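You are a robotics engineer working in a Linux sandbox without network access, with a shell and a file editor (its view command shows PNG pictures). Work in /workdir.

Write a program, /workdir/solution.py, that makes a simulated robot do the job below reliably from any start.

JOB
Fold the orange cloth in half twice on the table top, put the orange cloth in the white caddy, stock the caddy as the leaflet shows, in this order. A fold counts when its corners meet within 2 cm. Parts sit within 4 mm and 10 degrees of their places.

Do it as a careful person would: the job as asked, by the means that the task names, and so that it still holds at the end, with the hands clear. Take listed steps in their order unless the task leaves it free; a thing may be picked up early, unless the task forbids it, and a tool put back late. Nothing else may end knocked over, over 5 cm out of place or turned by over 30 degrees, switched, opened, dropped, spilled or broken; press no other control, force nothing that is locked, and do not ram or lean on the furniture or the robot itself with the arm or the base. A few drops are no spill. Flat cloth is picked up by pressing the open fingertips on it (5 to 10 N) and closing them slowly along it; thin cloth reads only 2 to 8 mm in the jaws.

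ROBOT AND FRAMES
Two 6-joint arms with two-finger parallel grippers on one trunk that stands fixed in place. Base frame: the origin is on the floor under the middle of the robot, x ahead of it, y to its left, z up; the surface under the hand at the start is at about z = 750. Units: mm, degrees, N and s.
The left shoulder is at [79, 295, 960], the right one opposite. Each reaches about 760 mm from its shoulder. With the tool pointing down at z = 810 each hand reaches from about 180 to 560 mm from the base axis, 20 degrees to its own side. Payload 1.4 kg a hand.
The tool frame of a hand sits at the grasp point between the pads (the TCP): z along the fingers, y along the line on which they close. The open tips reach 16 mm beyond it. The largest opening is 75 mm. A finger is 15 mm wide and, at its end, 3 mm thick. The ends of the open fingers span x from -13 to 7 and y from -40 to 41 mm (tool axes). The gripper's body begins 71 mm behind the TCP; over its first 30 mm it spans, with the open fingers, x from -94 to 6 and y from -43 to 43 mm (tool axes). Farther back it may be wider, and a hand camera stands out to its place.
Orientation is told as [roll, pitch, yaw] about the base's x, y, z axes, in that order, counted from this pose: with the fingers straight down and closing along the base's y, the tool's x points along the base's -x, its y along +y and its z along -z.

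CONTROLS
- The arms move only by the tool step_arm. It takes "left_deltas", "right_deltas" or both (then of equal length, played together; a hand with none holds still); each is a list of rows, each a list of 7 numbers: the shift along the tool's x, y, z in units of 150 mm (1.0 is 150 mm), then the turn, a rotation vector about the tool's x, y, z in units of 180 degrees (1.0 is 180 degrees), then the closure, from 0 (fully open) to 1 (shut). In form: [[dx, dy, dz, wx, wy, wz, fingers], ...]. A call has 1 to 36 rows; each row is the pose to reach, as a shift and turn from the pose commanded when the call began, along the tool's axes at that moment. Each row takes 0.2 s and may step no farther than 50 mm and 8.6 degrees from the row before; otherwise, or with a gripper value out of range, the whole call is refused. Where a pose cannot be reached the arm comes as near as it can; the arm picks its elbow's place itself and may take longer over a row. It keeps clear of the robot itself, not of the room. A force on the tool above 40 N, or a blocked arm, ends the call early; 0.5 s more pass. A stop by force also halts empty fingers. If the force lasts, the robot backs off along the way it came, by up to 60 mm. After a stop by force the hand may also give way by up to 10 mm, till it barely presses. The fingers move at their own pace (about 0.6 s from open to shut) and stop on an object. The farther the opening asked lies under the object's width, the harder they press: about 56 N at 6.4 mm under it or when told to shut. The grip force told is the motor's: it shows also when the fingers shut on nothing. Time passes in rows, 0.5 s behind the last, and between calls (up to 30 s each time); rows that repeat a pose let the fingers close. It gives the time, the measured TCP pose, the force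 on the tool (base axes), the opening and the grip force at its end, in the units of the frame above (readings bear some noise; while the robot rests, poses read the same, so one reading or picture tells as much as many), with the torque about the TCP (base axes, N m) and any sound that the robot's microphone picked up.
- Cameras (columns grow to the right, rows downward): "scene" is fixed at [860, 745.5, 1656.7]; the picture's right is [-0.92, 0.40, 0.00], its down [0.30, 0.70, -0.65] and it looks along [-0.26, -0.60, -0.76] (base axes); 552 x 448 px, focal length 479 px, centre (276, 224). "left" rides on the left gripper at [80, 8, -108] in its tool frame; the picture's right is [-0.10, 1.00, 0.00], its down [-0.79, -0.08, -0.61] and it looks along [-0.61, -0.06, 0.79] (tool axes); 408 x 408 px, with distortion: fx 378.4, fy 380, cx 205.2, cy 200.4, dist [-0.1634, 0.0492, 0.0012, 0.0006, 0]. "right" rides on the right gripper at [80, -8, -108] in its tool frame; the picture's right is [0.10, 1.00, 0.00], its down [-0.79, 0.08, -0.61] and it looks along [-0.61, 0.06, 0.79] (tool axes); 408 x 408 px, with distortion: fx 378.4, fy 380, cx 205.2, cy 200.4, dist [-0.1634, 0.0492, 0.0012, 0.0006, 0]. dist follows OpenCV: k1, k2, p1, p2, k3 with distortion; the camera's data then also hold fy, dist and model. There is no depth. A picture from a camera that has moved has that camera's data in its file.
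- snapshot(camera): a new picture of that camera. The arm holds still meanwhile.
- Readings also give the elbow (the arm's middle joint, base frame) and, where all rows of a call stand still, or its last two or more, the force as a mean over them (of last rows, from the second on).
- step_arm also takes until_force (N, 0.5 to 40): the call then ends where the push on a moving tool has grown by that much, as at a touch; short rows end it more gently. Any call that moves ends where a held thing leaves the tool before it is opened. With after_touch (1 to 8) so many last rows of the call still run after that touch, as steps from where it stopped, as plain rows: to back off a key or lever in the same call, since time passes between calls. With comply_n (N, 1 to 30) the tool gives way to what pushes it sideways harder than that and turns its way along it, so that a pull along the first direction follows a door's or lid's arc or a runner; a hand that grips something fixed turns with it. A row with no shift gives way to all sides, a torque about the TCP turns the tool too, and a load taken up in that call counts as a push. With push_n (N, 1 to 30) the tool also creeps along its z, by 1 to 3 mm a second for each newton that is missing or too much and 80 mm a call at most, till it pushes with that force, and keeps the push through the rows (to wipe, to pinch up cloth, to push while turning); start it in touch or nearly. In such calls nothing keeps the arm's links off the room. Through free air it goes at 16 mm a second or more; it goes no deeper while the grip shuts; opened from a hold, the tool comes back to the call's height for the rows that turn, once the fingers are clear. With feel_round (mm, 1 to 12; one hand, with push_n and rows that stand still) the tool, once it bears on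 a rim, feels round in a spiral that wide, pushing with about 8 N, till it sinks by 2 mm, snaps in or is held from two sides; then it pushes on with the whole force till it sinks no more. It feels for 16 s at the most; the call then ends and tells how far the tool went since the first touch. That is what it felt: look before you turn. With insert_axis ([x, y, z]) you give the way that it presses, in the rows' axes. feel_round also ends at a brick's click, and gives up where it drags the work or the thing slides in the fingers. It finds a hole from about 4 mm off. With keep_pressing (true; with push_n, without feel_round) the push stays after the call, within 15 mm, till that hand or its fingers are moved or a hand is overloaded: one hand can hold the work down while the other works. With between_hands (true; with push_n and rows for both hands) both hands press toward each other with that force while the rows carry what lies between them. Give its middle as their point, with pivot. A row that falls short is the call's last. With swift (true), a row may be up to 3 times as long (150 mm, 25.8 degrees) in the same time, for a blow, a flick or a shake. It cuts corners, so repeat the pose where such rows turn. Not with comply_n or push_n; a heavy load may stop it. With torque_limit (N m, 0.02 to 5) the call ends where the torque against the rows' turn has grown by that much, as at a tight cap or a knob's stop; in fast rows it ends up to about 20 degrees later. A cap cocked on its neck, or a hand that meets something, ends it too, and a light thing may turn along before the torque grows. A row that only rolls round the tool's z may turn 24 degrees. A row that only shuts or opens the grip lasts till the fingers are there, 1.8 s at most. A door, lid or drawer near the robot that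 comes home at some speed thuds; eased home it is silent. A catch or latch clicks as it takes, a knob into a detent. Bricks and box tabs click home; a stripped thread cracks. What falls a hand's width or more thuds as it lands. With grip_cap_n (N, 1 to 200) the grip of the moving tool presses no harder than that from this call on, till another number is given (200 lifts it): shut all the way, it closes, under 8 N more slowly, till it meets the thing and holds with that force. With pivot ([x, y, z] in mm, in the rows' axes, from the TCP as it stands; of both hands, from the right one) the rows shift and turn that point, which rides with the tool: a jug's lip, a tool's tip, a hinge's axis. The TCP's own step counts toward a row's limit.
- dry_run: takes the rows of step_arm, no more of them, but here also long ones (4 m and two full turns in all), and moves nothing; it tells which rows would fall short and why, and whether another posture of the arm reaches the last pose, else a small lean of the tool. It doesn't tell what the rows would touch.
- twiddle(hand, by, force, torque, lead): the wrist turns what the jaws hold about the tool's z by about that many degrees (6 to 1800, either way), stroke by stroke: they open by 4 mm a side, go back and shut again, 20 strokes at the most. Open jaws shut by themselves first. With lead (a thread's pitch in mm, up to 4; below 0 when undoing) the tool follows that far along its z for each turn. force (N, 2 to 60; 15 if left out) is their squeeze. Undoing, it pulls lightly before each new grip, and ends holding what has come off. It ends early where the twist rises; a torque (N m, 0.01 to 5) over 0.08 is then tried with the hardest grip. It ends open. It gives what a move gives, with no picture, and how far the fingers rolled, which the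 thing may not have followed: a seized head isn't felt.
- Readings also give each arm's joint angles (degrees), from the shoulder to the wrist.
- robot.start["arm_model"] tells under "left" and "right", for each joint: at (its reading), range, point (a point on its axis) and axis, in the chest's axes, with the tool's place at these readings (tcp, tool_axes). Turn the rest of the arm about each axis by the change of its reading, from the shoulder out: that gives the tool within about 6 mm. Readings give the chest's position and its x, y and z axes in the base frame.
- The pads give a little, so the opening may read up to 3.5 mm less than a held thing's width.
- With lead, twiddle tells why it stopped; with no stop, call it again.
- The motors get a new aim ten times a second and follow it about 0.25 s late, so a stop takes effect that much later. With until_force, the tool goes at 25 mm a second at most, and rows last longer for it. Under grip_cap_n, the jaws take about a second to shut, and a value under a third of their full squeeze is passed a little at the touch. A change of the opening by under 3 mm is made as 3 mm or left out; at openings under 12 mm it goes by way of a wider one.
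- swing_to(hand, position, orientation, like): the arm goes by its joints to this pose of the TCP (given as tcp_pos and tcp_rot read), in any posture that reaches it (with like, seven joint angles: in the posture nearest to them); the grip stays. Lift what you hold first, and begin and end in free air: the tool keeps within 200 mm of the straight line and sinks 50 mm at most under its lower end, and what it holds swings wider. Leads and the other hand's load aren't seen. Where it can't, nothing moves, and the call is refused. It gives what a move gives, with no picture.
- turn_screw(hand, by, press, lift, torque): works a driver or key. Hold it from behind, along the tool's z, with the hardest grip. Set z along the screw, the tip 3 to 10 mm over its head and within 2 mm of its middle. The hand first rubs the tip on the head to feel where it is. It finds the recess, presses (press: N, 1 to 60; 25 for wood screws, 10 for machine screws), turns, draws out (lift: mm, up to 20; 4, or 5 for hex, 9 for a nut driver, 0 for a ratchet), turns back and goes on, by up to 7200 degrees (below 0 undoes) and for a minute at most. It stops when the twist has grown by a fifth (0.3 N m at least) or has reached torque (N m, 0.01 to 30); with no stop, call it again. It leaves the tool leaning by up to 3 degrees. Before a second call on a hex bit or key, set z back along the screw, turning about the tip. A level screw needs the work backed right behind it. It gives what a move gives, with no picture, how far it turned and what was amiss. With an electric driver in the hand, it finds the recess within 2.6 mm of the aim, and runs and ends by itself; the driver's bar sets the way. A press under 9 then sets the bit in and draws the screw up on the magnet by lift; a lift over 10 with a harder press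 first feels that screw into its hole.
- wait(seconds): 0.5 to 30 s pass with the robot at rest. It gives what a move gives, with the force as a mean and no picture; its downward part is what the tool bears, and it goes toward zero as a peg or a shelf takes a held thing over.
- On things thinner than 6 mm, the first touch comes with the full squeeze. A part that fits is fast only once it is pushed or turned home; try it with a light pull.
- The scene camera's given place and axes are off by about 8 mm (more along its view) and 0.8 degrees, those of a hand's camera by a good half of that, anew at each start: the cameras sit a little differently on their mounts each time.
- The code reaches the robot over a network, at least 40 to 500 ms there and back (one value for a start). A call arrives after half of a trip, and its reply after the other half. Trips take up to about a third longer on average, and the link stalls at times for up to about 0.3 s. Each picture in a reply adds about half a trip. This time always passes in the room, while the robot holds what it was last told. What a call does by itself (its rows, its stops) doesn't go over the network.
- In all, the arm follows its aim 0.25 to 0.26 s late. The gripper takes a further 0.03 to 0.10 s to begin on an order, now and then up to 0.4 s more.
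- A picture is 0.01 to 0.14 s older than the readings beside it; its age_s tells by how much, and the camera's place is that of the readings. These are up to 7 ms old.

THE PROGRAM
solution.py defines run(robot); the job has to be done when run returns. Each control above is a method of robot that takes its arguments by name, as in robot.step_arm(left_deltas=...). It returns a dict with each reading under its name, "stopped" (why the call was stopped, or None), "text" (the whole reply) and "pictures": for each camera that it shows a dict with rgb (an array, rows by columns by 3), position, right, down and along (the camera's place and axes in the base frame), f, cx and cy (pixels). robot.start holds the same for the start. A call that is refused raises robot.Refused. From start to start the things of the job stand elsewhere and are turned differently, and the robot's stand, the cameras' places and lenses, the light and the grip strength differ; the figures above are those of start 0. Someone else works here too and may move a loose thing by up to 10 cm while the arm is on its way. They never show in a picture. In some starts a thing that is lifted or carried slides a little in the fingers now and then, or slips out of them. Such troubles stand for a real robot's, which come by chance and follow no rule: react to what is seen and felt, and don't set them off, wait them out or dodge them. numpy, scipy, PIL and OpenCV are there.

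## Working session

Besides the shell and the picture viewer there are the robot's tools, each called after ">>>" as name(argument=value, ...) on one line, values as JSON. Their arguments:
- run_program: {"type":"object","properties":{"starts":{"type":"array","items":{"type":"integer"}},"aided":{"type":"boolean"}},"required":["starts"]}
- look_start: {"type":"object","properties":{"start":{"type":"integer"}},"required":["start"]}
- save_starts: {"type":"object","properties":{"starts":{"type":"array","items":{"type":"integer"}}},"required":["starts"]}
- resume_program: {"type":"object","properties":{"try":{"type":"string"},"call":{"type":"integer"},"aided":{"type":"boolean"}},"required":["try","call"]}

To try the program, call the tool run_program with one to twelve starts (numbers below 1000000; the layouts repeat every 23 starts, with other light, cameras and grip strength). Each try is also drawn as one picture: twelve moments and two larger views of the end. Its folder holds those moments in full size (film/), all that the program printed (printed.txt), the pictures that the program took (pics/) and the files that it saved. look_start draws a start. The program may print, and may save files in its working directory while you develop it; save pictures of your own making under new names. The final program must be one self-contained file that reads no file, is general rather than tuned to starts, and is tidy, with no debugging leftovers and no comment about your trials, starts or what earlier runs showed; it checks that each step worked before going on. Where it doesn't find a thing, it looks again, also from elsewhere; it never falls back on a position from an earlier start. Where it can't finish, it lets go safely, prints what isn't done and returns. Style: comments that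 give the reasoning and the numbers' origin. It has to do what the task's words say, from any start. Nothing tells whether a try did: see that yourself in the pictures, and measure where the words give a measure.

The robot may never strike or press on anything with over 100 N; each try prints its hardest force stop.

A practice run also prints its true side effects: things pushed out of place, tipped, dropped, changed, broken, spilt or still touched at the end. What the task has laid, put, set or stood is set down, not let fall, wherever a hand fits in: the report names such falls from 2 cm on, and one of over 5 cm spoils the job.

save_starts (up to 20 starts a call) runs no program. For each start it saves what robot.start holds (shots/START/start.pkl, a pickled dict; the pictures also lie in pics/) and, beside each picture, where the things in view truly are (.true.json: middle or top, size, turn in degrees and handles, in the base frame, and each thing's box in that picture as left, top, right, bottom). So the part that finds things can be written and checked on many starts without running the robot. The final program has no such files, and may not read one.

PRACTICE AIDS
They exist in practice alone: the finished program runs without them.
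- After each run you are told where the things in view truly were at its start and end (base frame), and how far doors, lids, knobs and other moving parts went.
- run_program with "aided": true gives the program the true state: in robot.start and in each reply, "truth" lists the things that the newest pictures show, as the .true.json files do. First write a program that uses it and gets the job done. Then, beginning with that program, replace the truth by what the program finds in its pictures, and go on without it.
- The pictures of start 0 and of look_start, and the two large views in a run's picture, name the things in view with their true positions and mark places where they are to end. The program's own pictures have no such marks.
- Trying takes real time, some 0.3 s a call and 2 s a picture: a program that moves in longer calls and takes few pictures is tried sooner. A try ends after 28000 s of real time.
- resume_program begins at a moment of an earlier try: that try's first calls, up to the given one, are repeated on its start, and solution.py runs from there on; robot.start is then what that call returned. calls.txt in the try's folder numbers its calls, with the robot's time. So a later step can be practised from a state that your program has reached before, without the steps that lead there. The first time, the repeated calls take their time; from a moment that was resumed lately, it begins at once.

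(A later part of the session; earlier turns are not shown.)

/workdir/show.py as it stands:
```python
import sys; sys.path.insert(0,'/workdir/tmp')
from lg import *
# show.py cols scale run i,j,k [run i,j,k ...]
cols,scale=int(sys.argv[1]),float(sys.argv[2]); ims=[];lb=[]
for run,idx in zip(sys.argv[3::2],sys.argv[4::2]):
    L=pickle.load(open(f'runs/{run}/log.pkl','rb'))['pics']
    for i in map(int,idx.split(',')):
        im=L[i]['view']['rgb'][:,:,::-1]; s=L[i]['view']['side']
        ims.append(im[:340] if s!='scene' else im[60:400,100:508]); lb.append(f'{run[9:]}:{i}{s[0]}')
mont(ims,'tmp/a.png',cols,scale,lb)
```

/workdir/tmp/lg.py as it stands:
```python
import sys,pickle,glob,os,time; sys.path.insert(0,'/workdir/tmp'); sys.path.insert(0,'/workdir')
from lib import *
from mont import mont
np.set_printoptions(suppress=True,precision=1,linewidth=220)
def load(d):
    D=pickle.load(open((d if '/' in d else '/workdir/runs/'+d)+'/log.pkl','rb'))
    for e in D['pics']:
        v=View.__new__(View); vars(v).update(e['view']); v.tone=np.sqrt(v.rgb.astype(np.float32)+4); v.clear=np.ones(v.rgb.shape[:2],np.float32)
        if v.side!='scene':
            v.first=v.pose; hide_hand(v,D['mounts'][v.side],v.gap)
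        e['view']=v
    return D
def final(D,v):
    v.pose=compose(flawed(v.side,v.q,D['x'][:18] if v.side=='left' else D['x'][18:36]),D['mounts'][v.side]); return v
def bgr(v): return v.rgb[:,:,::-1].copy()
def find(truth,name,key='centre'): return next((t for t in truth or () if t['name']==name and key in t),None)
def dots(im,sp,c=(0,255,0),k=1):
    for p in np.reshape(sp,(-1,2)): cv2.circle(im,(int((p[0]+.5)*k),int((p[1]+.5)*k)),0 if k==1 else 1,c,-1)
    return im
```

```bash
cd /workdir; cat src/65_kit.py; cat exp/s1.py; cat fake.py exp/fakes.py
```

```text
# ------------------------------------------------------------------ handling the parts

SEEN = 0.27    # a part that is there shows 0.35 to 0.9 of its edges, a wrong guess under 0.25
# Tool axes: the place on the pads where a part's axis is to lie. A lying part is taken nearer to the
# fingertips, which then stay off the table.
PAD, PAD_END = vec(-3, 0, 0), vec(0, 0, 8)
# Heights at which a part is gripped: on its straight flank, with the fingertips just above a hole's rim.
GRIP_HEIGHTS = {"spray": 58, "refill bottle": 57, "water bottle": 57, "funnel": 62, "brush": 62}
SEARCHED = 285    # mm from the table's edge: the strip in which the things of the job stand
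NO_LOAD = np.zeros((0, 4))


class Cramped(Trouble):
    """No hand has the room to take a part."""


def backed(pose, distance):
    return pose[0] - distance * pose[1][..., 2], pose[1]


def stands(pose):
    return pose[1][2, 2] > 0.9


class Kit:
    """Finds the five parts, and carries them."""

    def __init__(self, survey):
        self.survey, self.room, self.arms = survey, survey.room, list(survey.arms.values())
        self.parts = [Part(name) for name in OUTLINES]
        self.views, self.seated = [], []
        self.level = np.zeros((0, 3))    # places where a bottle can stand
        self.arm = self.part = self.hold = None    # who carries what, and its pose in the hand

    def note(self, part, pose):
        part.pose = pose
        self.room.things.pop(part.name, None)
        if pose is not None:
            self.room.things[part.name] = part.balls()

    def others(self, part):
        return [other for other in self.parts if other is not part and other.pose is not None]

    def balls(self):
        return np.vstack([NO_LOAD, *[part.balls() for part in self.others(None)]])

    def check(self, part, view, pose, slack=10):
        """The pose near a guess at which a part rests, and the share of its edges that the picture shows."""
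        pose = part.resting(pose[0], pose[1][:, 2])
        spread = (slack, slack, 3, 0.5, 0.5) if stands(pose) else (slack, 3, slack, 0.8, 12)
        pose, share = part.fit(view, pose, spread, self.others(part), (HOLE_DEPTH + 1) * (stands(pose) and part.slim))
        if share > SEEN:
            self.see_level(part, view, pose)
        # One picture tells the distance poorly: the part is where the sight meets its resting height.
        rest, sight = part.resting(pose[0], pose[1][:, 2]), unit(carried(pose, part.length / 2 * Z) - view.pose[0])
        return shifted(rest, at_height(sight, 0) * (rest[0] - pose[0])[2] / sight[2] * (sight[2] < -0.4)), share

    def see_level(self, part, view, pose):
        """Notes whether a part rests on the brown table, on the cloth or on the grey board."""
        if stands(pose):
            points = pose[0] + (part.radii[0] + 5) * toward(np.arange(0, 360, 15))
        else:
            points = carried(pose, grid(vec(-1, 1) * (part.radius + 4), [0], np.linspace(0, 60, 12)))
        points[:, 2] = TABLE_Z + BOARD / 2
        seen = view.shows(view.project(points)) & (view.pose[0][2] > TABLE_Z + 0.4 * norm(points - view.pose[0]))
        for one, place in [(part, pose), *[(other, other.pose) for other in self.others(part)]]:
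            seen &= ~one.covers(points, view.pose[0], place)
        if seen.sum() > 3:
            brown = pick(cv2.GaussianBlur(warmth(view), (0, 0), 1.0), view.project(points[seen]))
            part.level = np.median(np.select([brown < 0.6, brown < 4.2], [BOARD, 0], 3.5))

    def recognise(self, part, views):
        """A part's likeliest pose in the pictures, or None, and whether two of them agree on it."""
        places = self.room.at(*grid(np.arange(-250, TABLE_END, 4), np.arange(-8, SEARCHED + 10, 4)).T)
        places = places[np.any([view.shows(view.project(places + 40 * Z)) for view in views], 0)]
        best = (SEEN + 0.05, None, False)
        for lying in (False, True):
            part.level = BOARD / 2
            guess = part.search(views, places, lying)
            fits = sorted((self.check(part, view, guess, 5) for view in views), key=lambda fit: -fit[1])[:2]
            shares = [share for _, share in fits if share >= 0] or [0]
            if np.mean(shares) > best[0] and self.room.local(carried(fits[0][0], part.length / 2 * Z))[1] < SEARCHED + 10:
                agreed = len(shares) == 2 and shares[1] > 0.7 * SEEN
                best = np.mean(shares), blend(fits[0][0], fits[1][0], 0.5 * agreed), agreed
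                if best[0] > 0.6:
                    break
        return best[1:]

    def find(self, parts, x=520):
        """Looks along the table, first around x, until these parts are found."""
        for part in parts:
            self.note(part, None)
        # An unknown part may stand anywhere.
        self.room.boxes["unknown"] = [box(self.room.frame, (-600, TABLE_END), (0, 900), (0, 125))]
        areas = [self.room.at(*grid((middle - 125, middle + 125), (10, 250), (40,)).T) for middle in
                 np.minimum(x + vec(0, 0, 0, -150, -150, 100, 100, -350, -350, -550, -550), TABLE_END - 110)]
        self.views, hinted = [], None
        while areas and len(self.views) < 16 and any(part.pose is None for part in parts):
            # What one picture alone has shown is looked at next, but not twice running.
            hinted = None if hinted is None else carried(hinted, grid((-40, 40), (-40, 40), (0, 100)))
            area = areas.pop(0) if hinted is None else hinted
            for arm in sorted(self.arms, key=lambda arm: norm(area.mean(0) - TURRET[arm.side])):
                pose = self.survey.vantage(arm, area, 380 if hinted is None else 320, self.views[-2:])
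                if pose is not None:
                    self.room.travel(arm, pose, ("unknown",) * bool(fingertips(arm)[2] < TABLE_Z + 125), FULL_GAP)
                    self.views.append(self.survey.picture(arm))
                    break
            followed, hinted = hinted is not None, None
            for part in parts:
                if part.pose is None and len(self.views) >= 2:
                    pose, agreed = self.recognise(part, self.views[-4:])
                    self.note(part, pose if agreed else None)
                    hinted = hinted if agreed or followed or pose is None else pose
        del self.room.boxes["unknown"]
        if any(part.pose is None for part in parts):
            raise Trouble("not found: " + ", ".join(part.name for part in parts if part.pose is None))
        self.level = np.unique(np.vstack([self.level, self.level_spots()]).round(), axis=0)

    def begin(self):
        # Behind the strip stand other things: low ones first, then sprayers and a carton, and on the
        # left the leaflet.
        frame, brush = self.room.frame, self.parts[-1]
        self.room.boxes["behind"] = [box(frame, (190, TABLE_END), (SEARCHED, 900), (0, 75)),
                                     box(frame, (190, TABLE_END), (400, 900), (0, 135)),
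                                     box(frame, (-600, 190), (370, 900), (0, 300))]
        self.find(self.parts)
        if brush.upright:    # it stands near the right end of a block, which may be turned by 15 degrees
            self.room.boxes["holder"] = [box((at_height(brush.pose[0], TABLE_Z), frame[1]), (-96, 30), (-35, 35), (0, 38))]

    def ratings(self, arm, poses, gap, part, back):
        """How ill each of many poses suits the hand, together with the ways up from it and `back` to where
        it looks with open fingers; inf where it cannot be."""
        costs = np.full(len(poses[0]), np.inf)
        rooms = joint_room(arm.joints(poses))
        tried = np.flatnonzero(rooms.min(1) > 3)
        poses, but = chosen(poses, tried), (part.name, self.room.other(arm).side)
        misfits = np.hstack([self.room.misfits(arm, pose, width, but) for pose, width in
                             ((poses, gap), (shifted(poses, 50 * Z), gap), (backed(poses, back), min(gap + 20, FULL_GAP)))])
        cramped = (np.maximum(25 - rooms[tried], 0) ** 2).sum(1) / 400
        tips = body(arm, poses, gap)[:, :TIP_BALLS]
        fits = (misfits.max(1, initial=0) < 2) & ((tips[..., 2] - tips[..., 3]).min(1, initial=np.inf) > TABLE_Z + 3)
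        costs[tried] = np.where(fits, (misfits ** 2).sum(1) / 3 + cramped, np.inf)
        return costs

    def opening(self, part):
        return 2 * part.radius + 18

    def reach_in(self, part, height):
        """How far the hand goes forward from where it looks to where it grips."""
        return part.length - height + 32 if part.upright else 65

    def plan(self, part, goals, heights):
        """The arm, the grip (as a pose of the hand in the part's frame) and the one of the goals that best
        let the part be taken and set down; or None."""
        # Tilts count from the part's length. The camera sees a held part and its hole best when the
        # hand leans a little; a part that stays lying is best taken from above.
        if stands(goals[0]):
            tilts = np.arange(-65, 66, 13 if part.upright else 5)
            awkward = ((tilts - 15) / 40) ** 2
        else:
            tilts = np.r_[-130:-49:10, 50:131:10]
            awkward = ((abs(tilts) - 90) / 40) ** 2
        azimuths = np.arange(0, 360, 9)
        grips = grid(heights, tilts, azimuths)
        local = placed(grips[:, :1] * Z, tool(grips[:, 2], grips[:, 1]), PAD if part.upright else PAD_END)
        best, way_in = (np.inf, None), self.reach_in(part, min(heights))
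        for arm in self.arms:
            taking = self.ratings(arm, compose(part.pose, local), self.opening(part), part, way_in).reshape(-1, len(azimuths))
            useful = np.flatnonzero(np.repeat(np.isfinite(taking.min(1)), len(azimuths)))
            for rank, goal in enumerate(goals if len(useful) else ()):
                setting = np.full(len(grips), np.inf)
                setting[useful] = self.ratings(arm, compose(goal, chosen(local, useful)), self.opening(part) - 6, part, way_in)
                setting = setting.reshape(taking.shape)
                costs = (taking + (setting.min(1, keepdims=True) if stands(goal) else setting)).ravel()
                costs += np.interp(grips[:, 1], tilts, awkward) + 0.3 * rank
                if costs.min() < best[0]:
                    best = costs.min(), (arm, chosen(local, costs.argmin()), goal)
        return best[1]

    def take(self, part, goals, heights):
        """Grips a part and lifts it. Returns the one of the goals that it is to go to."""
        for _ in range(6):
            plan = self.plan(part, goals, heights)
            if plan is None:
                raise Cramped(f"no hand can take the {part.name} and set it down")
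            arm, local, goal = plan
            way_in, before = self.reach_in(part, local[0][2]), part.pose
            self.room.travel(arm, backed(compose(before, local), way_in), (), min(self.opening(part) + 20, FULL_GAP))
            pose, share = self.check(part, self.survey.picture(arm), before)
            if share < SEEN:
                self.find([part], self.room.local(before[0])[0])
                continue
            self.note(part, pose)
            if apart(before, pose)[0] > 15:
                continue
            grasp = compose(pose, local)
            if not arm.move(backed(grasp, way_in - 10), backed(grasp, 18), speed=110, opening=self.opening(part)):
                arm.move(grasp, speed=50)
                arm.settle(grasp, 2.5, 1)
                grip({arm: [0] * 3}, grip_cap_n=45)
                if abs(arm.gap + 1.5 - 2 * part.radius) < 3:
                    # The pads have centred the part between them; its x axis is taken along theirs.
                    place, axes = relative(arm.pose, pose)
                    axis, start = unit(axes[:, 2] * vec(1, 0, 1)), arm.pose
                    if not arm.move(shifted(start, 12 * Z), shifted(start, 45 * Z), speed=60, free=False):
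                        if part.upright and not part.slim:
                            self.level = np.vstack([self.level, pose[0]])
                        self.note(part, None)
                        self.arm, self.part = arm, part
                        self.holding((place * vec(1, 0, 1), np.c_[np.cross(Y, axis), Y, axis]))
                        return goal
                    arm.move(shifted(arm.pose, -6 * Z), speed=30, free=False)    # it slid out: let it stand again
                grip({arm: [self.opening(part)] * 2})
            arm.move(backed(arm.pose, way_in), speed=100)
        raise Trouble(f"the {part.name} could not be gripped")

    def holding(self, hold):
        self.hold = hold
        self.arm.load = NO_LOAD if hold is None else self.part.balls(hold)
        if hold is None:
            self.arm = self.part = None

    @property
    def held(self):
        return compose(self.arm.pose, self.hold)

    def in_hand(self, view, felt=False):
        """Corrects the held part's pose by a picture. Returns whether the part was seen. Its depth in
        the grip is kept unless it has clearly slid; if that depth was `felt`, it is kept anyway."""
        part, arm = self.part, self.arm
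        others = self.others(part)
        pose, height = self.held, norm(self.hold[0])
        if part.slim:
            pose, share = part.fit(view, part.swung(view, pose, height), (1, 1.5, 0.8, 1, 1), others)
        else:
            pose, share = part.fit(view, pose, (8, 1.5, 0.8, 1, 5), others)
        if not felt and part.radius > 10:
            slid, slid_share = part.fit(view, pose, (4, 1.5, 10, 1, 4), others)
            if slid_share > share and norm(slid[0] - pose[0]) > 8:
                pose, share = slid, slid_share
        if 0 <= share < SEEN:
            guesses = [compose(arm.pose, compose((np.zeros(3), about(Y, tilt)), compose(self.hold, (-slide * Z, np.eye(3)))))
                       for slide, tilt in grid((0, 20, 40), (0, 15, -15))]
            other, other_share = max((part.fit(view, guess, (8, 1.5, 10, 1, 8), others) for guess in guesses),
                                     key=lambda fit: fit[1])
            if other_share > share + 0.15:
                pose, share = other, other_share
        if share > 0.6 * SEEN:
            self.holding(relative(arm.pose, part.swung(view, pose, height) if part.slim else pose))
        return share > 0.6 * SEEN

    def settings(self, foot):
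        """The hand's poses all around that stand the held part on `foot`, and how ill each suits it."""
        arm = self.arm
        poses = compose((foot, about(Z, np.arange(0, 360, 3.0))), inverted(self.hold))
        arm.load = NO_LOAD
        but = (self.room.other(arm).side,)
        costs = sum(self.room.strain(arm, pose, self.opening(self.part) - 6, but)
                    for pose in (poses, backed(poses, 50), shifted(poses, 60 * Z))) / 3
        self.holding(self.hold)
        # The camera is to see the foot past the other parts.
        eyes = compose(poses, self.survey.mounts[arm.side])[0][:, None]
        sights = (foot + HOLE_DEPTH * Z + unit(eyes - foot) * np.arange(20, 120, 10)[:, None]) @ np.eye(3, 4)
        costs += 0.7 * (clearance(sights, np.vstack([self.balls(), np.zeros(4)])).min(1) < 4)
        return poses, costs + (np.maximum(25 - joint_room(arm.joints(poses)), 0) ** 2).sum(1) / 400

    def setting(self, foot, like=None):
        """The hand's pose that stands the held part on `foot`, turned as it suits best or as in `like`."""
        if like is not None:
            return compose((foot, about(Z, heading(like[1] @ self.hold[1][:, 1]) - 90)), inverted(self.hold))
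        poses, costs = self.settings(foot)
        if costs.min() > 60:
            raise Trouble(f"the hand cannot set the {self.part.name} down as it holds it")
        return chosen(poses, costs.argmin())

    def release(self):
        """Opens the fingers where the part rests, draws back and takes a picture of it."""
        arm, part = self.arm, self.part
        arm.relax()
        pose, height = self.held, norm(self.hold[0])
        grip({arm: [arm.gap + 6, self.opening(part) - 6]})
        self.holding(None)
        self.note(part, part.resting(pose[0], pose[1][:, 2]))
        start = arm.pose
        arm.move(backed(start, 15), backed(start, 35), speed=70)
        back, wider = backed(start, self.reach_in(part, height)), min(self.opening(part) + 14, FULL_GAP)
        roomy = self.room.air(body(arm, blend(start, back, 0.8), wider), (part.name,)).min() > 8
        arm.move(back, speed=110, opening=wider if roomy else None)
        return self.survey.picture(arm)

    def level_spots(self):
        """Places well to the right of the cloth where the pictures show only board or only wood."""
        spots = self.room.at(*grid(np.arange(490, TABLE_END - 25, 10), np.arange(40, 250, 10), (2,)).T)
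        disc = np.vstack([radius * toward(np.arange(0, 360, 20)) for radius in (9, 18, 27)])
        plain, grey = np.zeros((2, len(spots)))
        for view in self.views:
            view = view.without(self.balls())
            seen = view.project(spots[:, None] + disc)
            brown = pick(cv2.GaussianBlur(warmth(view), (0, 0), 1.5), seen)
            even = (np.ptp(brown, axis=1) < 1.3) & (brown.min(1) > -1.6) & (brown.max(1) < 4)
            plain += np.where(even, 1, -1) * view.shows(seen).all(1)
            grey += (0.6 - brown.mean(1)) * (even & view.shows(seen).all(1))
        spots[:, 2] = TABLE_Z + BOARD * (grey > 0)
        return spots[plain > 0]

    def free_spots(self, part):
        """Up to five level places for a part, as poses, with the most room around them."""
        air = self.room.air(np.c_[self.level + 35 * Z, np.full(len(self.level), 18)], ("table", part.name))
        rating = np.minimum(air, 50) - abs(self.room.local(self.level)[:, 0] - 540) / 20
        spots = []
        for index in np.argsort(-rating):
            if air[index] > 8 and all(norm(self.level[index] - other) > 35 for other in spots):
                spots.append(self.level[index])
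        if not spots:
            raise Trouble("there is no free place to stand a bottle")
        return [(spot, np.eye(3)) for spot in spots[:5]]

    def stand_up(self, part):
        """Takes a lying bottle aslant and stands it on a free place."""
        goals, heights = self.free_spots(part), GRIP_HEIGHTS[part.name] - vec(5, 17)
        if self.part is None:
            if part.pose is None:
                self.find([part])
            if part.upright:
                return
            if self.plan(part, goals, heights) is None:
                self.lay_out(part, lambda: self.plan(part, self.free_spots(part), heights))
            goals = [self.take(part, self.free_spots(part), heights)]
        self.set_down(goals)

    def lay_out(self, part, suits):
        """Moves a lying part to where a hand can take it aslant, as `suits` tells for the place noted."""
        start, middle, by_foot = part.pose, part.length / 2 * Z, (14, 27, 40)
        for x, y in ((330, 130), (650, 170), (530, 90), self.room.local(carried(start, middle))[:2]):
            goals = []
            for angle in range(0, 360, 30):
                goal = placed(self.room.at(x, y, part.radius + 2), along(toward(angle)), middle)
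                self.note(part, goal)
                if self.room.air(part.balls(), (part.name, "table")).min() > 5 and suits():
                    goals.append(goal)
            self.note(part, start)
            if goals and self.plan(part, goals, by_foot):
                break
        else:
            raise Cramped(f"no hand can take the lying {part.name}")
        goal = self.take(part, goals, by_foot)
        spin = about(Z, heading(goal[1][:, 2]) - heading(self.held[1][:, 2]))
        pose = placed(carried(goal, middle), spin @ self.arm.pose[1], carried(self.hold, middle))
        self.room.travel(self.arm, shifted(pose, 35 * Z), speed=170)
        self.arm.move(shifted(pose, 10 * Z), shifted(pose, -5 * Z), speed=30, free=False)
        pose, share = self.check(part, self.release(), part.pose)
        self.note(part, pose)

    def make_room(self, part):
        """Sets the nearest standing bottle farther away from a part."""
        def distance(pose):
            return norm((pose[0] - part.pose[0])[:2])

        for other in sorted(self.others(part), key=lambda other: distance(other.pose)):
            if other.upright and not other.slim and other not in self.seated:
                goals = [goal for goal in self.free_spots(other) if distance(goal) > distance(other.pose) + 20]
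                goals.sort(key=distance, reverse=True)
                if goals and self.plan(other, goals, (GRIP_HEIGHTS[other.name],)):
                    return self.set_down([self.take(other, goals, (GRIP_HEIGHTS[other.name],))])
        raise Trouble(f"no room can be made around the {part.name}")

    def set_down(self, goals):
        """Stands the held part on the one of these free places that suits the hand best."""
        arm, part = self.arm, self.part
        foot = min((goal[0] for goal in goals), key=lambda foot: self.settings(foot)[1].min())
        pose, part.level = self.setting(foot), foot[2] - TABLE_Z
        self.room.travel(arm, shifted(pose, 40 * Z), speed=170)
        arm.move(shifted(pose, 25 * Z), speed=60)
        self.in_hand(self.survey.picture(arm))
        pose = self.setting(foot, pose)
        if arm.move(shifted(pose, 12 * Z), shifted(pose, -7 * Z), speed=25, free=False) and (arm.pose[0] - pose[0])[2] > 5:
            self.level = self.level[norm(self.level - foot) > 40]
            raise Trouble(f"the hand cannot come down there with the {part.name}")
        pose, share = self.check(part, self.release(), part.pose)
        self.note(part, pose if share > SEEN else None)
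        if share < SEEN:
            raise Trouble(f"the {part.name} does not stand")

    def after_trouble(self):
        """Finds out whether a carried part is still in the hand, and empties a hand that has lost it."""
        self.room.boxes.pop("unknown", None)
        arm = self.arm
        if arm is not None and (arm.gap < 5 or not self.in_hand(self.survey.picture(arm))):
            self.holding(None)
        for arm in self.arms:
            if arm is not self.arm and arm.opening < arm.gap - 2:
                grip({arm: [min(arm.gap + 14, FULL_GAP)] * 2})
                arm.move(backed(arm.pose, 40), speed=80)
def shove(S):
    room=S.room; a=S.arms['left']; room.park(S.arms['right'])
    for y in (70,80,90):
        R=room.contrive({a:(room.at(260,y,2),tool(a.bearing(room.at(260,y)),15))},0)[a][1]
        room.travel(a,placed(room.at(260,y,40),R),opening=0); p=placed(room.at(260,y,2),R)
        a.move(p,a.leaning(p,FINGERTIPS,-5*Z),speed=50,free=False)
        a.move(a.leaning(placed(room.at(260,8,2),R),FINGERTIPS,-5*Z),speed=80,free=False); a.move(shifted(a.pose,60*Z))
def run(robot):
    S=Survey(robot); S.begin(); K=Kit(S); St=Stocking(K); K.begin(); log('## parts',*[P(p) for p in K.parts]); print('found',round(NOW['t']),end=' ')
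    for p in sorted(K.parts,key=lambda p:loc(p.pose[0])[0]):
        if not p.upright and not p.slim: attempt(K,p,K.stand_up); print('up',round(NOW['t']),end=' ')
    shove(S); St.bring(); print('drawn',round(NOW['t']),end=' ')
    for p in K.parts: attempt(K,p,St.stock); print(p.name[:3],round(NOW['t']),end=' ')
    St.put_back(); print('back',round(NOW['t']),St.spot()-St.home)
    for a in K.arms: S.room.park(a)
# kinematic stand-in for the robot, to catch plain bugs before a run
import pickle,sys,json,os,time,numpy as np
os.makedirs('/workdir/tmp/fk',exist_ok=True); os.chdir('/workdir/tmp/fk')
G={}; exec(compile(open('/workdir/tmp/sol.py').read(),'/workdir/tmp/sol.py','exec'),G)
class R:
    class Refused(Exception): pass
    def __init__(s,n):
        s.start=pickle.load(open(f'/workdir/shots/{n}/start.pkl','rb')); s.start['truth']=json.load(open(f'/workdir/shots/{n}/pics/000_scene.true.json'))['things']
        s.c={h:(np.array(s.start[h+'_tcp_pos']),G['from_rpy'](s.start[h+'_tcp_rot'])) for h in('left','right')}; s.t=0; s.gap={h:75. for h in s.c}
        s.m={h:G['stated_mount'](s,h) for h in s.c}
    def rep(s):
        r=dict(s.start); r['stopped']=None; r['text']=''; r['time_s']=round(s.t,1); r['pictures']=dict(r['pictures'])
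        for h,(p,A) in s.c.items():
            r[h+'_tcp_pos']=p.tolist(); r[h+'_tcp_rot']=G['to_rpy'](A).tolist(); c=G['compose']((p,A),s.m[h]); r[h+'_finger_gap']=max(s.gap[h],3)
            r['pictures'][h]=dict(r['pictures'][h],position=c[0],right=c[1][:,0],down=c[1][:,1],along=c[1][:,2])
        return r
    def step_arm(s,**k):
        for h in s.c:
            if h+'_deltas' in k:
                d=np.array(k[h+'_deltas']); assert len(d)<=36; p,A=s.c[h]; s.c[h]=(p+A@d[-1,:3]*150,A@G['turn'](d[-1,3:6]*180)); s.gap[h]=75*(1-d[-1,6]); assert 0<=d[:,6].min()<=d[:,6].max()<=1
        s.t+=len(d)*.2+.7; return s.rep()
    def swing_to(s,hand,position,orientation): s.c[hand]=(np.array(position),G['from_rpy'](orientation)); s.t+=2.5; return s.rep()
    def snapshot(s,camera): s.t+=.3; return s.rep()
    def wait(s,seconds): s.t+=seconds; return s.rep()
G["Survey"].see_caddy=lambda s,*a:True
G["Survey"].see_edge=lambda s,*a:True
G['true_mount']=lambda v,m:m
if os.path.exists('/workdir/exp/fakes.py'): exec(open('/workdir/exp/fakes.py').read(),G)
for n in sys.argv[1:]: r=R(int(n)); t=time.process_time(); G['START']=int(n); G['run'](r); print(n,'time',round(r.t),'cpu',round(time.process_time()-t,1))
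import json,glob
def _truth():
    T=[]
    for f in glob.glob(f'/workdir/shots/{START}/pics/*.true.json'): T+=json.load(open(f))['things']
    return T
def _begin(s):
    for side,arm in s.arms.items(): arm.swing(PARKED[side])
    c=find(_truth(),'white caddy','top') or find(json.load(open('/workdir/shots/20/pics/000_scene.true.json'))['things'],'white caddy','top')
    s.guess(s.CADDY,np.r_[c['top'][:2],c['yaw']],np.eye(3)); s.room.frame=s.caddy
    s.guess(s.EDGE,np.r_[carried(s.caddy,-170*Y)[:2],c['yaw']],np.eye(3)); return []
Survey.begin=_begin
_TN=dict(zip(OUTLINES,('sealed blue spray','small refill bottle','small water bottle','orange funnel','neck brush')))
def _rec(s,part,views):
    t=find(_truth(),_TN[part.name])
    if t is None: return s.room.at(*{'spray':(560,110),'refill bottle':(500,60),'water bottle':(500,130),'funnel':(500,210),'brush':(563,205)}[part.name],6),np.eye(3)
    c=vec(*t['centre'])
    if t['tilt']<30: return at_height(c,756),np.eye(3)
    d=s.room.frame[1][:,0]*np.sign(s.room.local(c)[0]-500); return at_height(c,750+part.radius)-d*part.length/2,along(d)
Kit.recognise=lambda *a:(_rec(*a),True)
Kit.level_spots=lambda s:s.room.at(*grid((520,550,640,670),(60,100,140,180),(3,)).T)
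Part.fit=lambda s,v,pose,*a:((pose[0]-(5*Z if len(a)>2 and a[0][0]==3 else 0),pose[1]),.6)
sight_caddy=lambda *a:None
_g=grip
def grip(o,**k):
    r=_g(o,**k)
    for a,rows in o.items():
        if rows[-1]==0:
            P=[p for p in NOW['K'].parts if p.pose is not None and clearance(np.r_[a.pose[0],0][None],p.balls())[0]<6]
            if P: a.gap=2*P[0].radius-1.5
    return r
_ki=Kit.__init__
def _kinit(s,*a): NOW['K']=s; _ki(s,*a)
Kit.__init__=_kinit
Stocking.sight_seat=lambda s,p,*a:s.seat(p)
def _meas(s,depth=60):
    g=NOW.pop('goal',None)
    if g is not None: s.corners=g
    elif s.layers==1: s.corners=vec((160,10),(403,45))
    S=s.survey; S.look(min(s.kit.arms,key=lambda a:norm(s.room.at(*s.corners.mean(0))-TURRET[a.side])),s.room.at(*s.corners.T),340)
Cloth.measure=_meas
_dr=Cloth.drag
def _drag(s,a,b):
    _dr(s,a,b); import inspect; NOW['goal']=inspect.currentframe().f_back.f_locals['goals']
Cloth.drag=_drag
cloth_corner=lambda *a:None
_ci=Cloth.__init__
def _cinit(s,*a): NOW['C']=s; _ci(s,*a)
Cloth.__init__=_cinit
_g2=grip
def grip(o,**k):
    r=_g2(o,**k)
    for a,rows in o.items():
        if rows[-1]==0 and loc(fingertips(a))[1]<8 and 'C' in NOW: a.gap=NOW['C'].top*.5
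    return r
```

```bash
cd /workdir; python show.py 4 0.8 028_start2386 29,30,31,32 028_start2390 29,30,31,32 028_start2381 30,31,32,33 028_start2387 26,27,28,29
```

```text
(no output)
```

View /workdir/tmp/a.png

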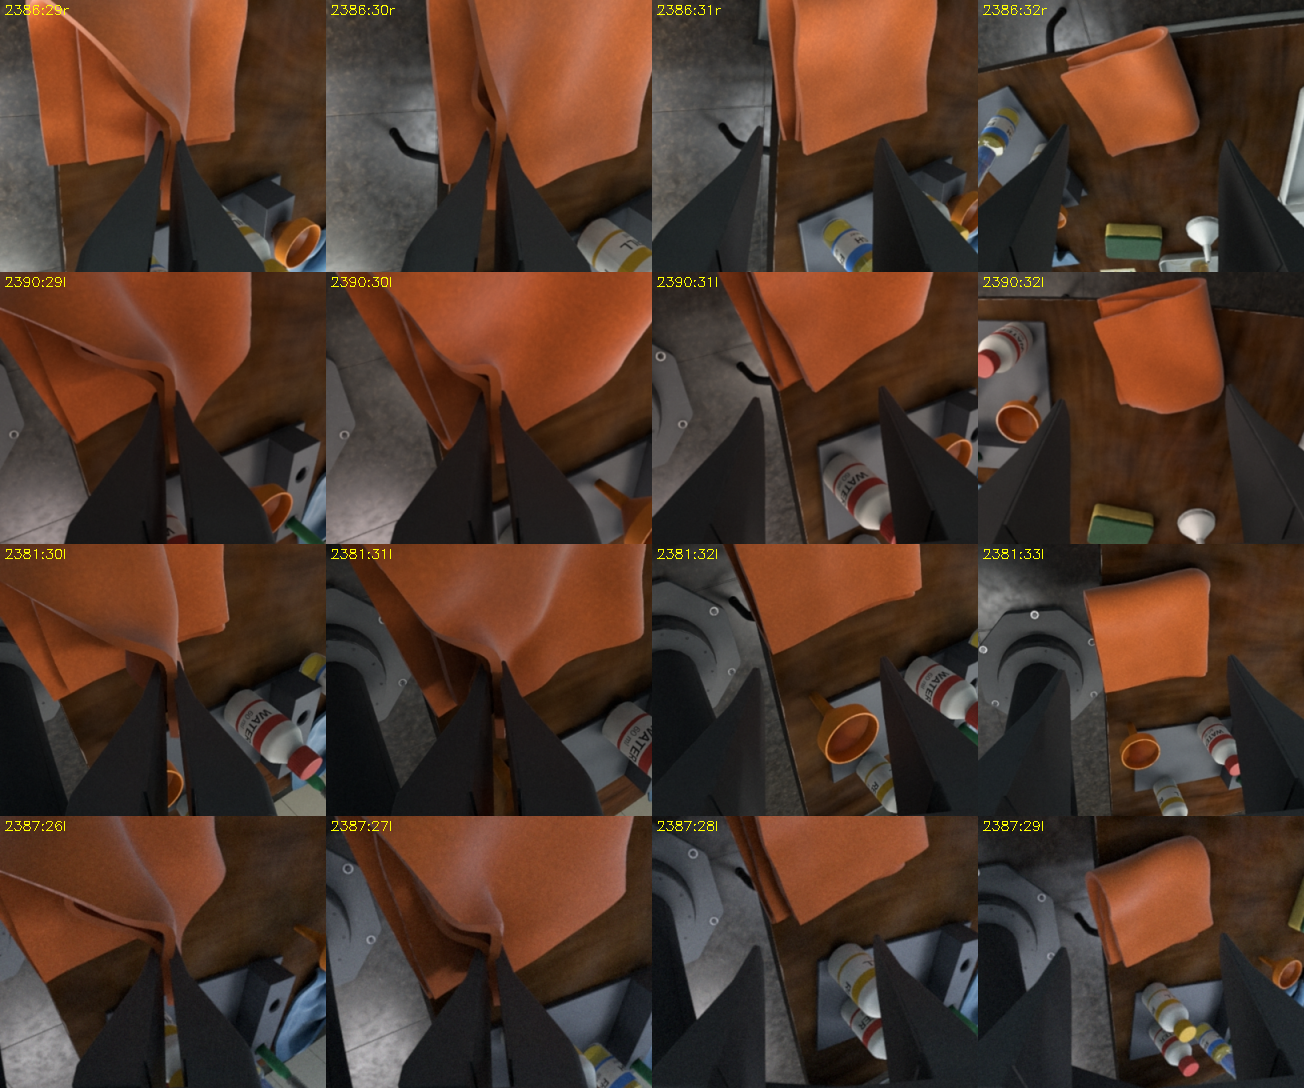

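```bash
cd /workdir; python show.py 4 0.8 028_start2376 19,20,21,22 028_start2386 17,18,19,20 028_start2381 17,18,19,20 028_start2372 16,17 028_start2387 16,17
```

```text
(no output)
```

View /workdir/tmp/a.png

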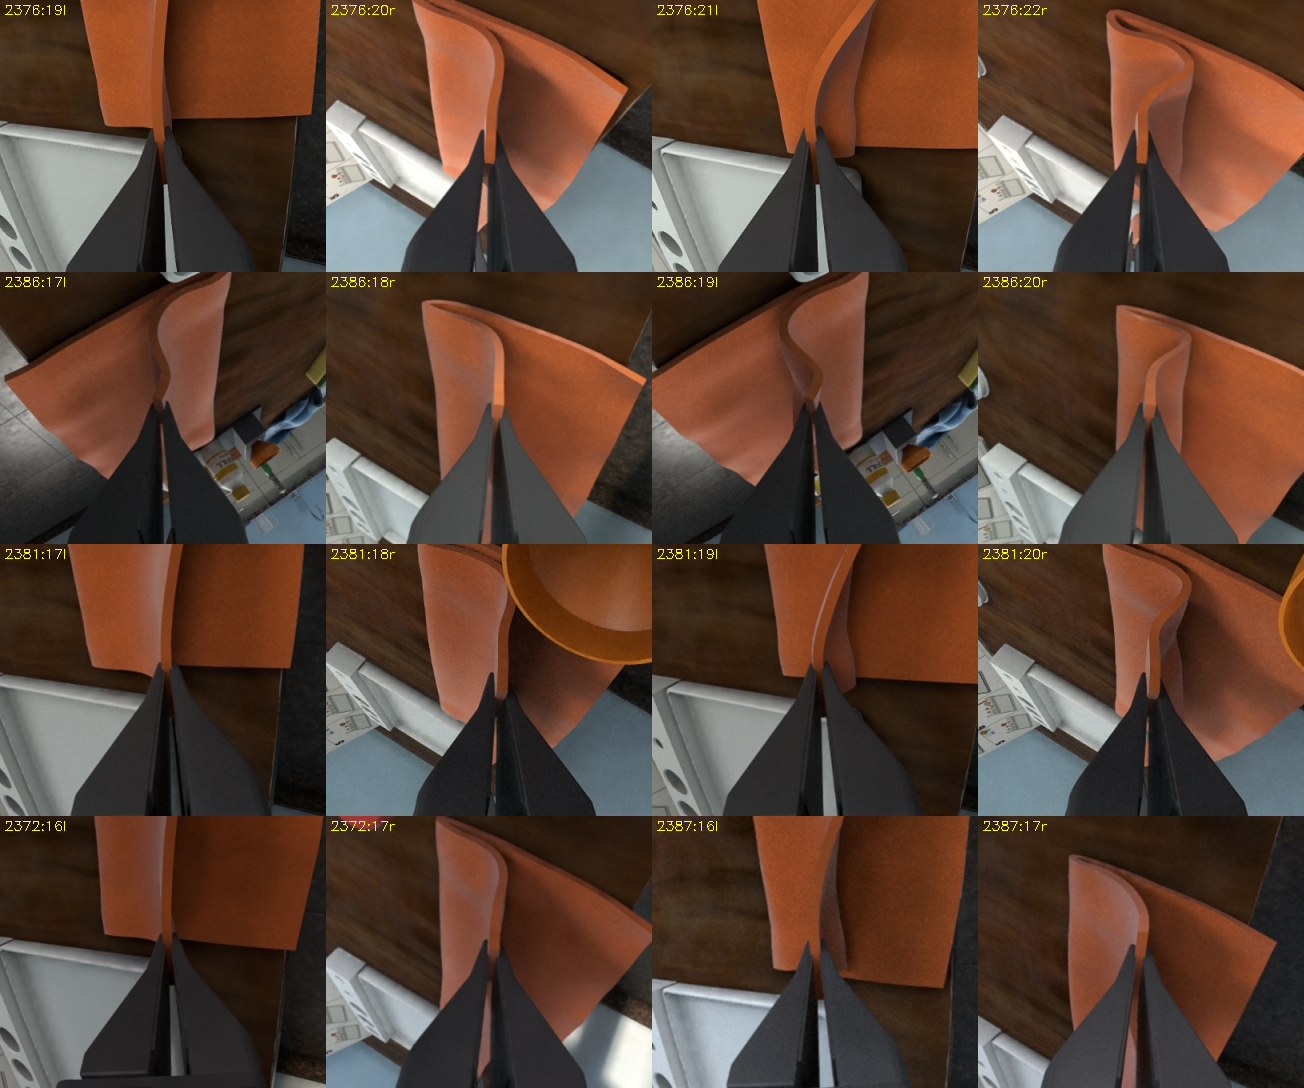

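```bash
cd /workdir; tail -5 runs/028_start2370/calls.txt | cut -c1-300; ls runs/028_start2370 runs/028_start2370/film; grep -n "go l\|go r" runs/028_start2370/log.txt | tail -22 | head -6 | cut -c1-150
```

```text
33 72.0 s step_arm
34 73.0 s step_arm
35 73.9 s step_arm
36 75.8 s step_arm
37 76.8 s step_arm
runs/028_start2370:
calls.txt
film
film.png
log.pkl
log.txt
pics
printed.txt
solution.py

runs/028_start2370/film:
00_0s.png
01_3s.png
02_10s.png
03_22s.png
04_27s.png
05_33s.png
06_38s.png
07_49s.png
08_58s.png
09_69s.png
10_74s.png
11_77s.png
67:  52.7 c24   go l 15 [ 211.8 -120.8  213.6] e [-0.5 -0.9 -1.1] [-0.2  0.2  0. ] F [-2.2  0.1 -2. ] gap 75.0  
75:  58.5 c26   go l 25 [201.1  54.1  43.5] e [1.4 0.9 2.5] [ 0.2 -0.7 -0.5] F [-2.8  0.8  1.1] gap 0.0  
78:  63.6 c27   go r 22 [367.4  46.5  45.4] e [-0.7  1.2  4.4] [ 0.  -0.2  0.7] F [-2.5 -2.6 -0.7] gap 0.0  
79:  65.7 c28   go l 8 [204.6  51.7   1.9] e [ 2.6 -2.9  9.2] [-0.6 -0.8  0.1] F [-0.3  0.5  5.7] gap 0.0  
80:  65.7 c28   go r 8 [368.   44.7  -0.5] e [1.7 4.2 6.2] [ 1.3 -0.7 -0.3] F [-0.1  0.2  1.7] gap 0.0  
81:  67.9 c29   go l 8 [185.2  15.6   1.2] e [ 8.6 -8.3  9.1] [-1.6 -2.1 -0.6] F [ 2.8 -2.9  3.5] gap 0.0  
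```

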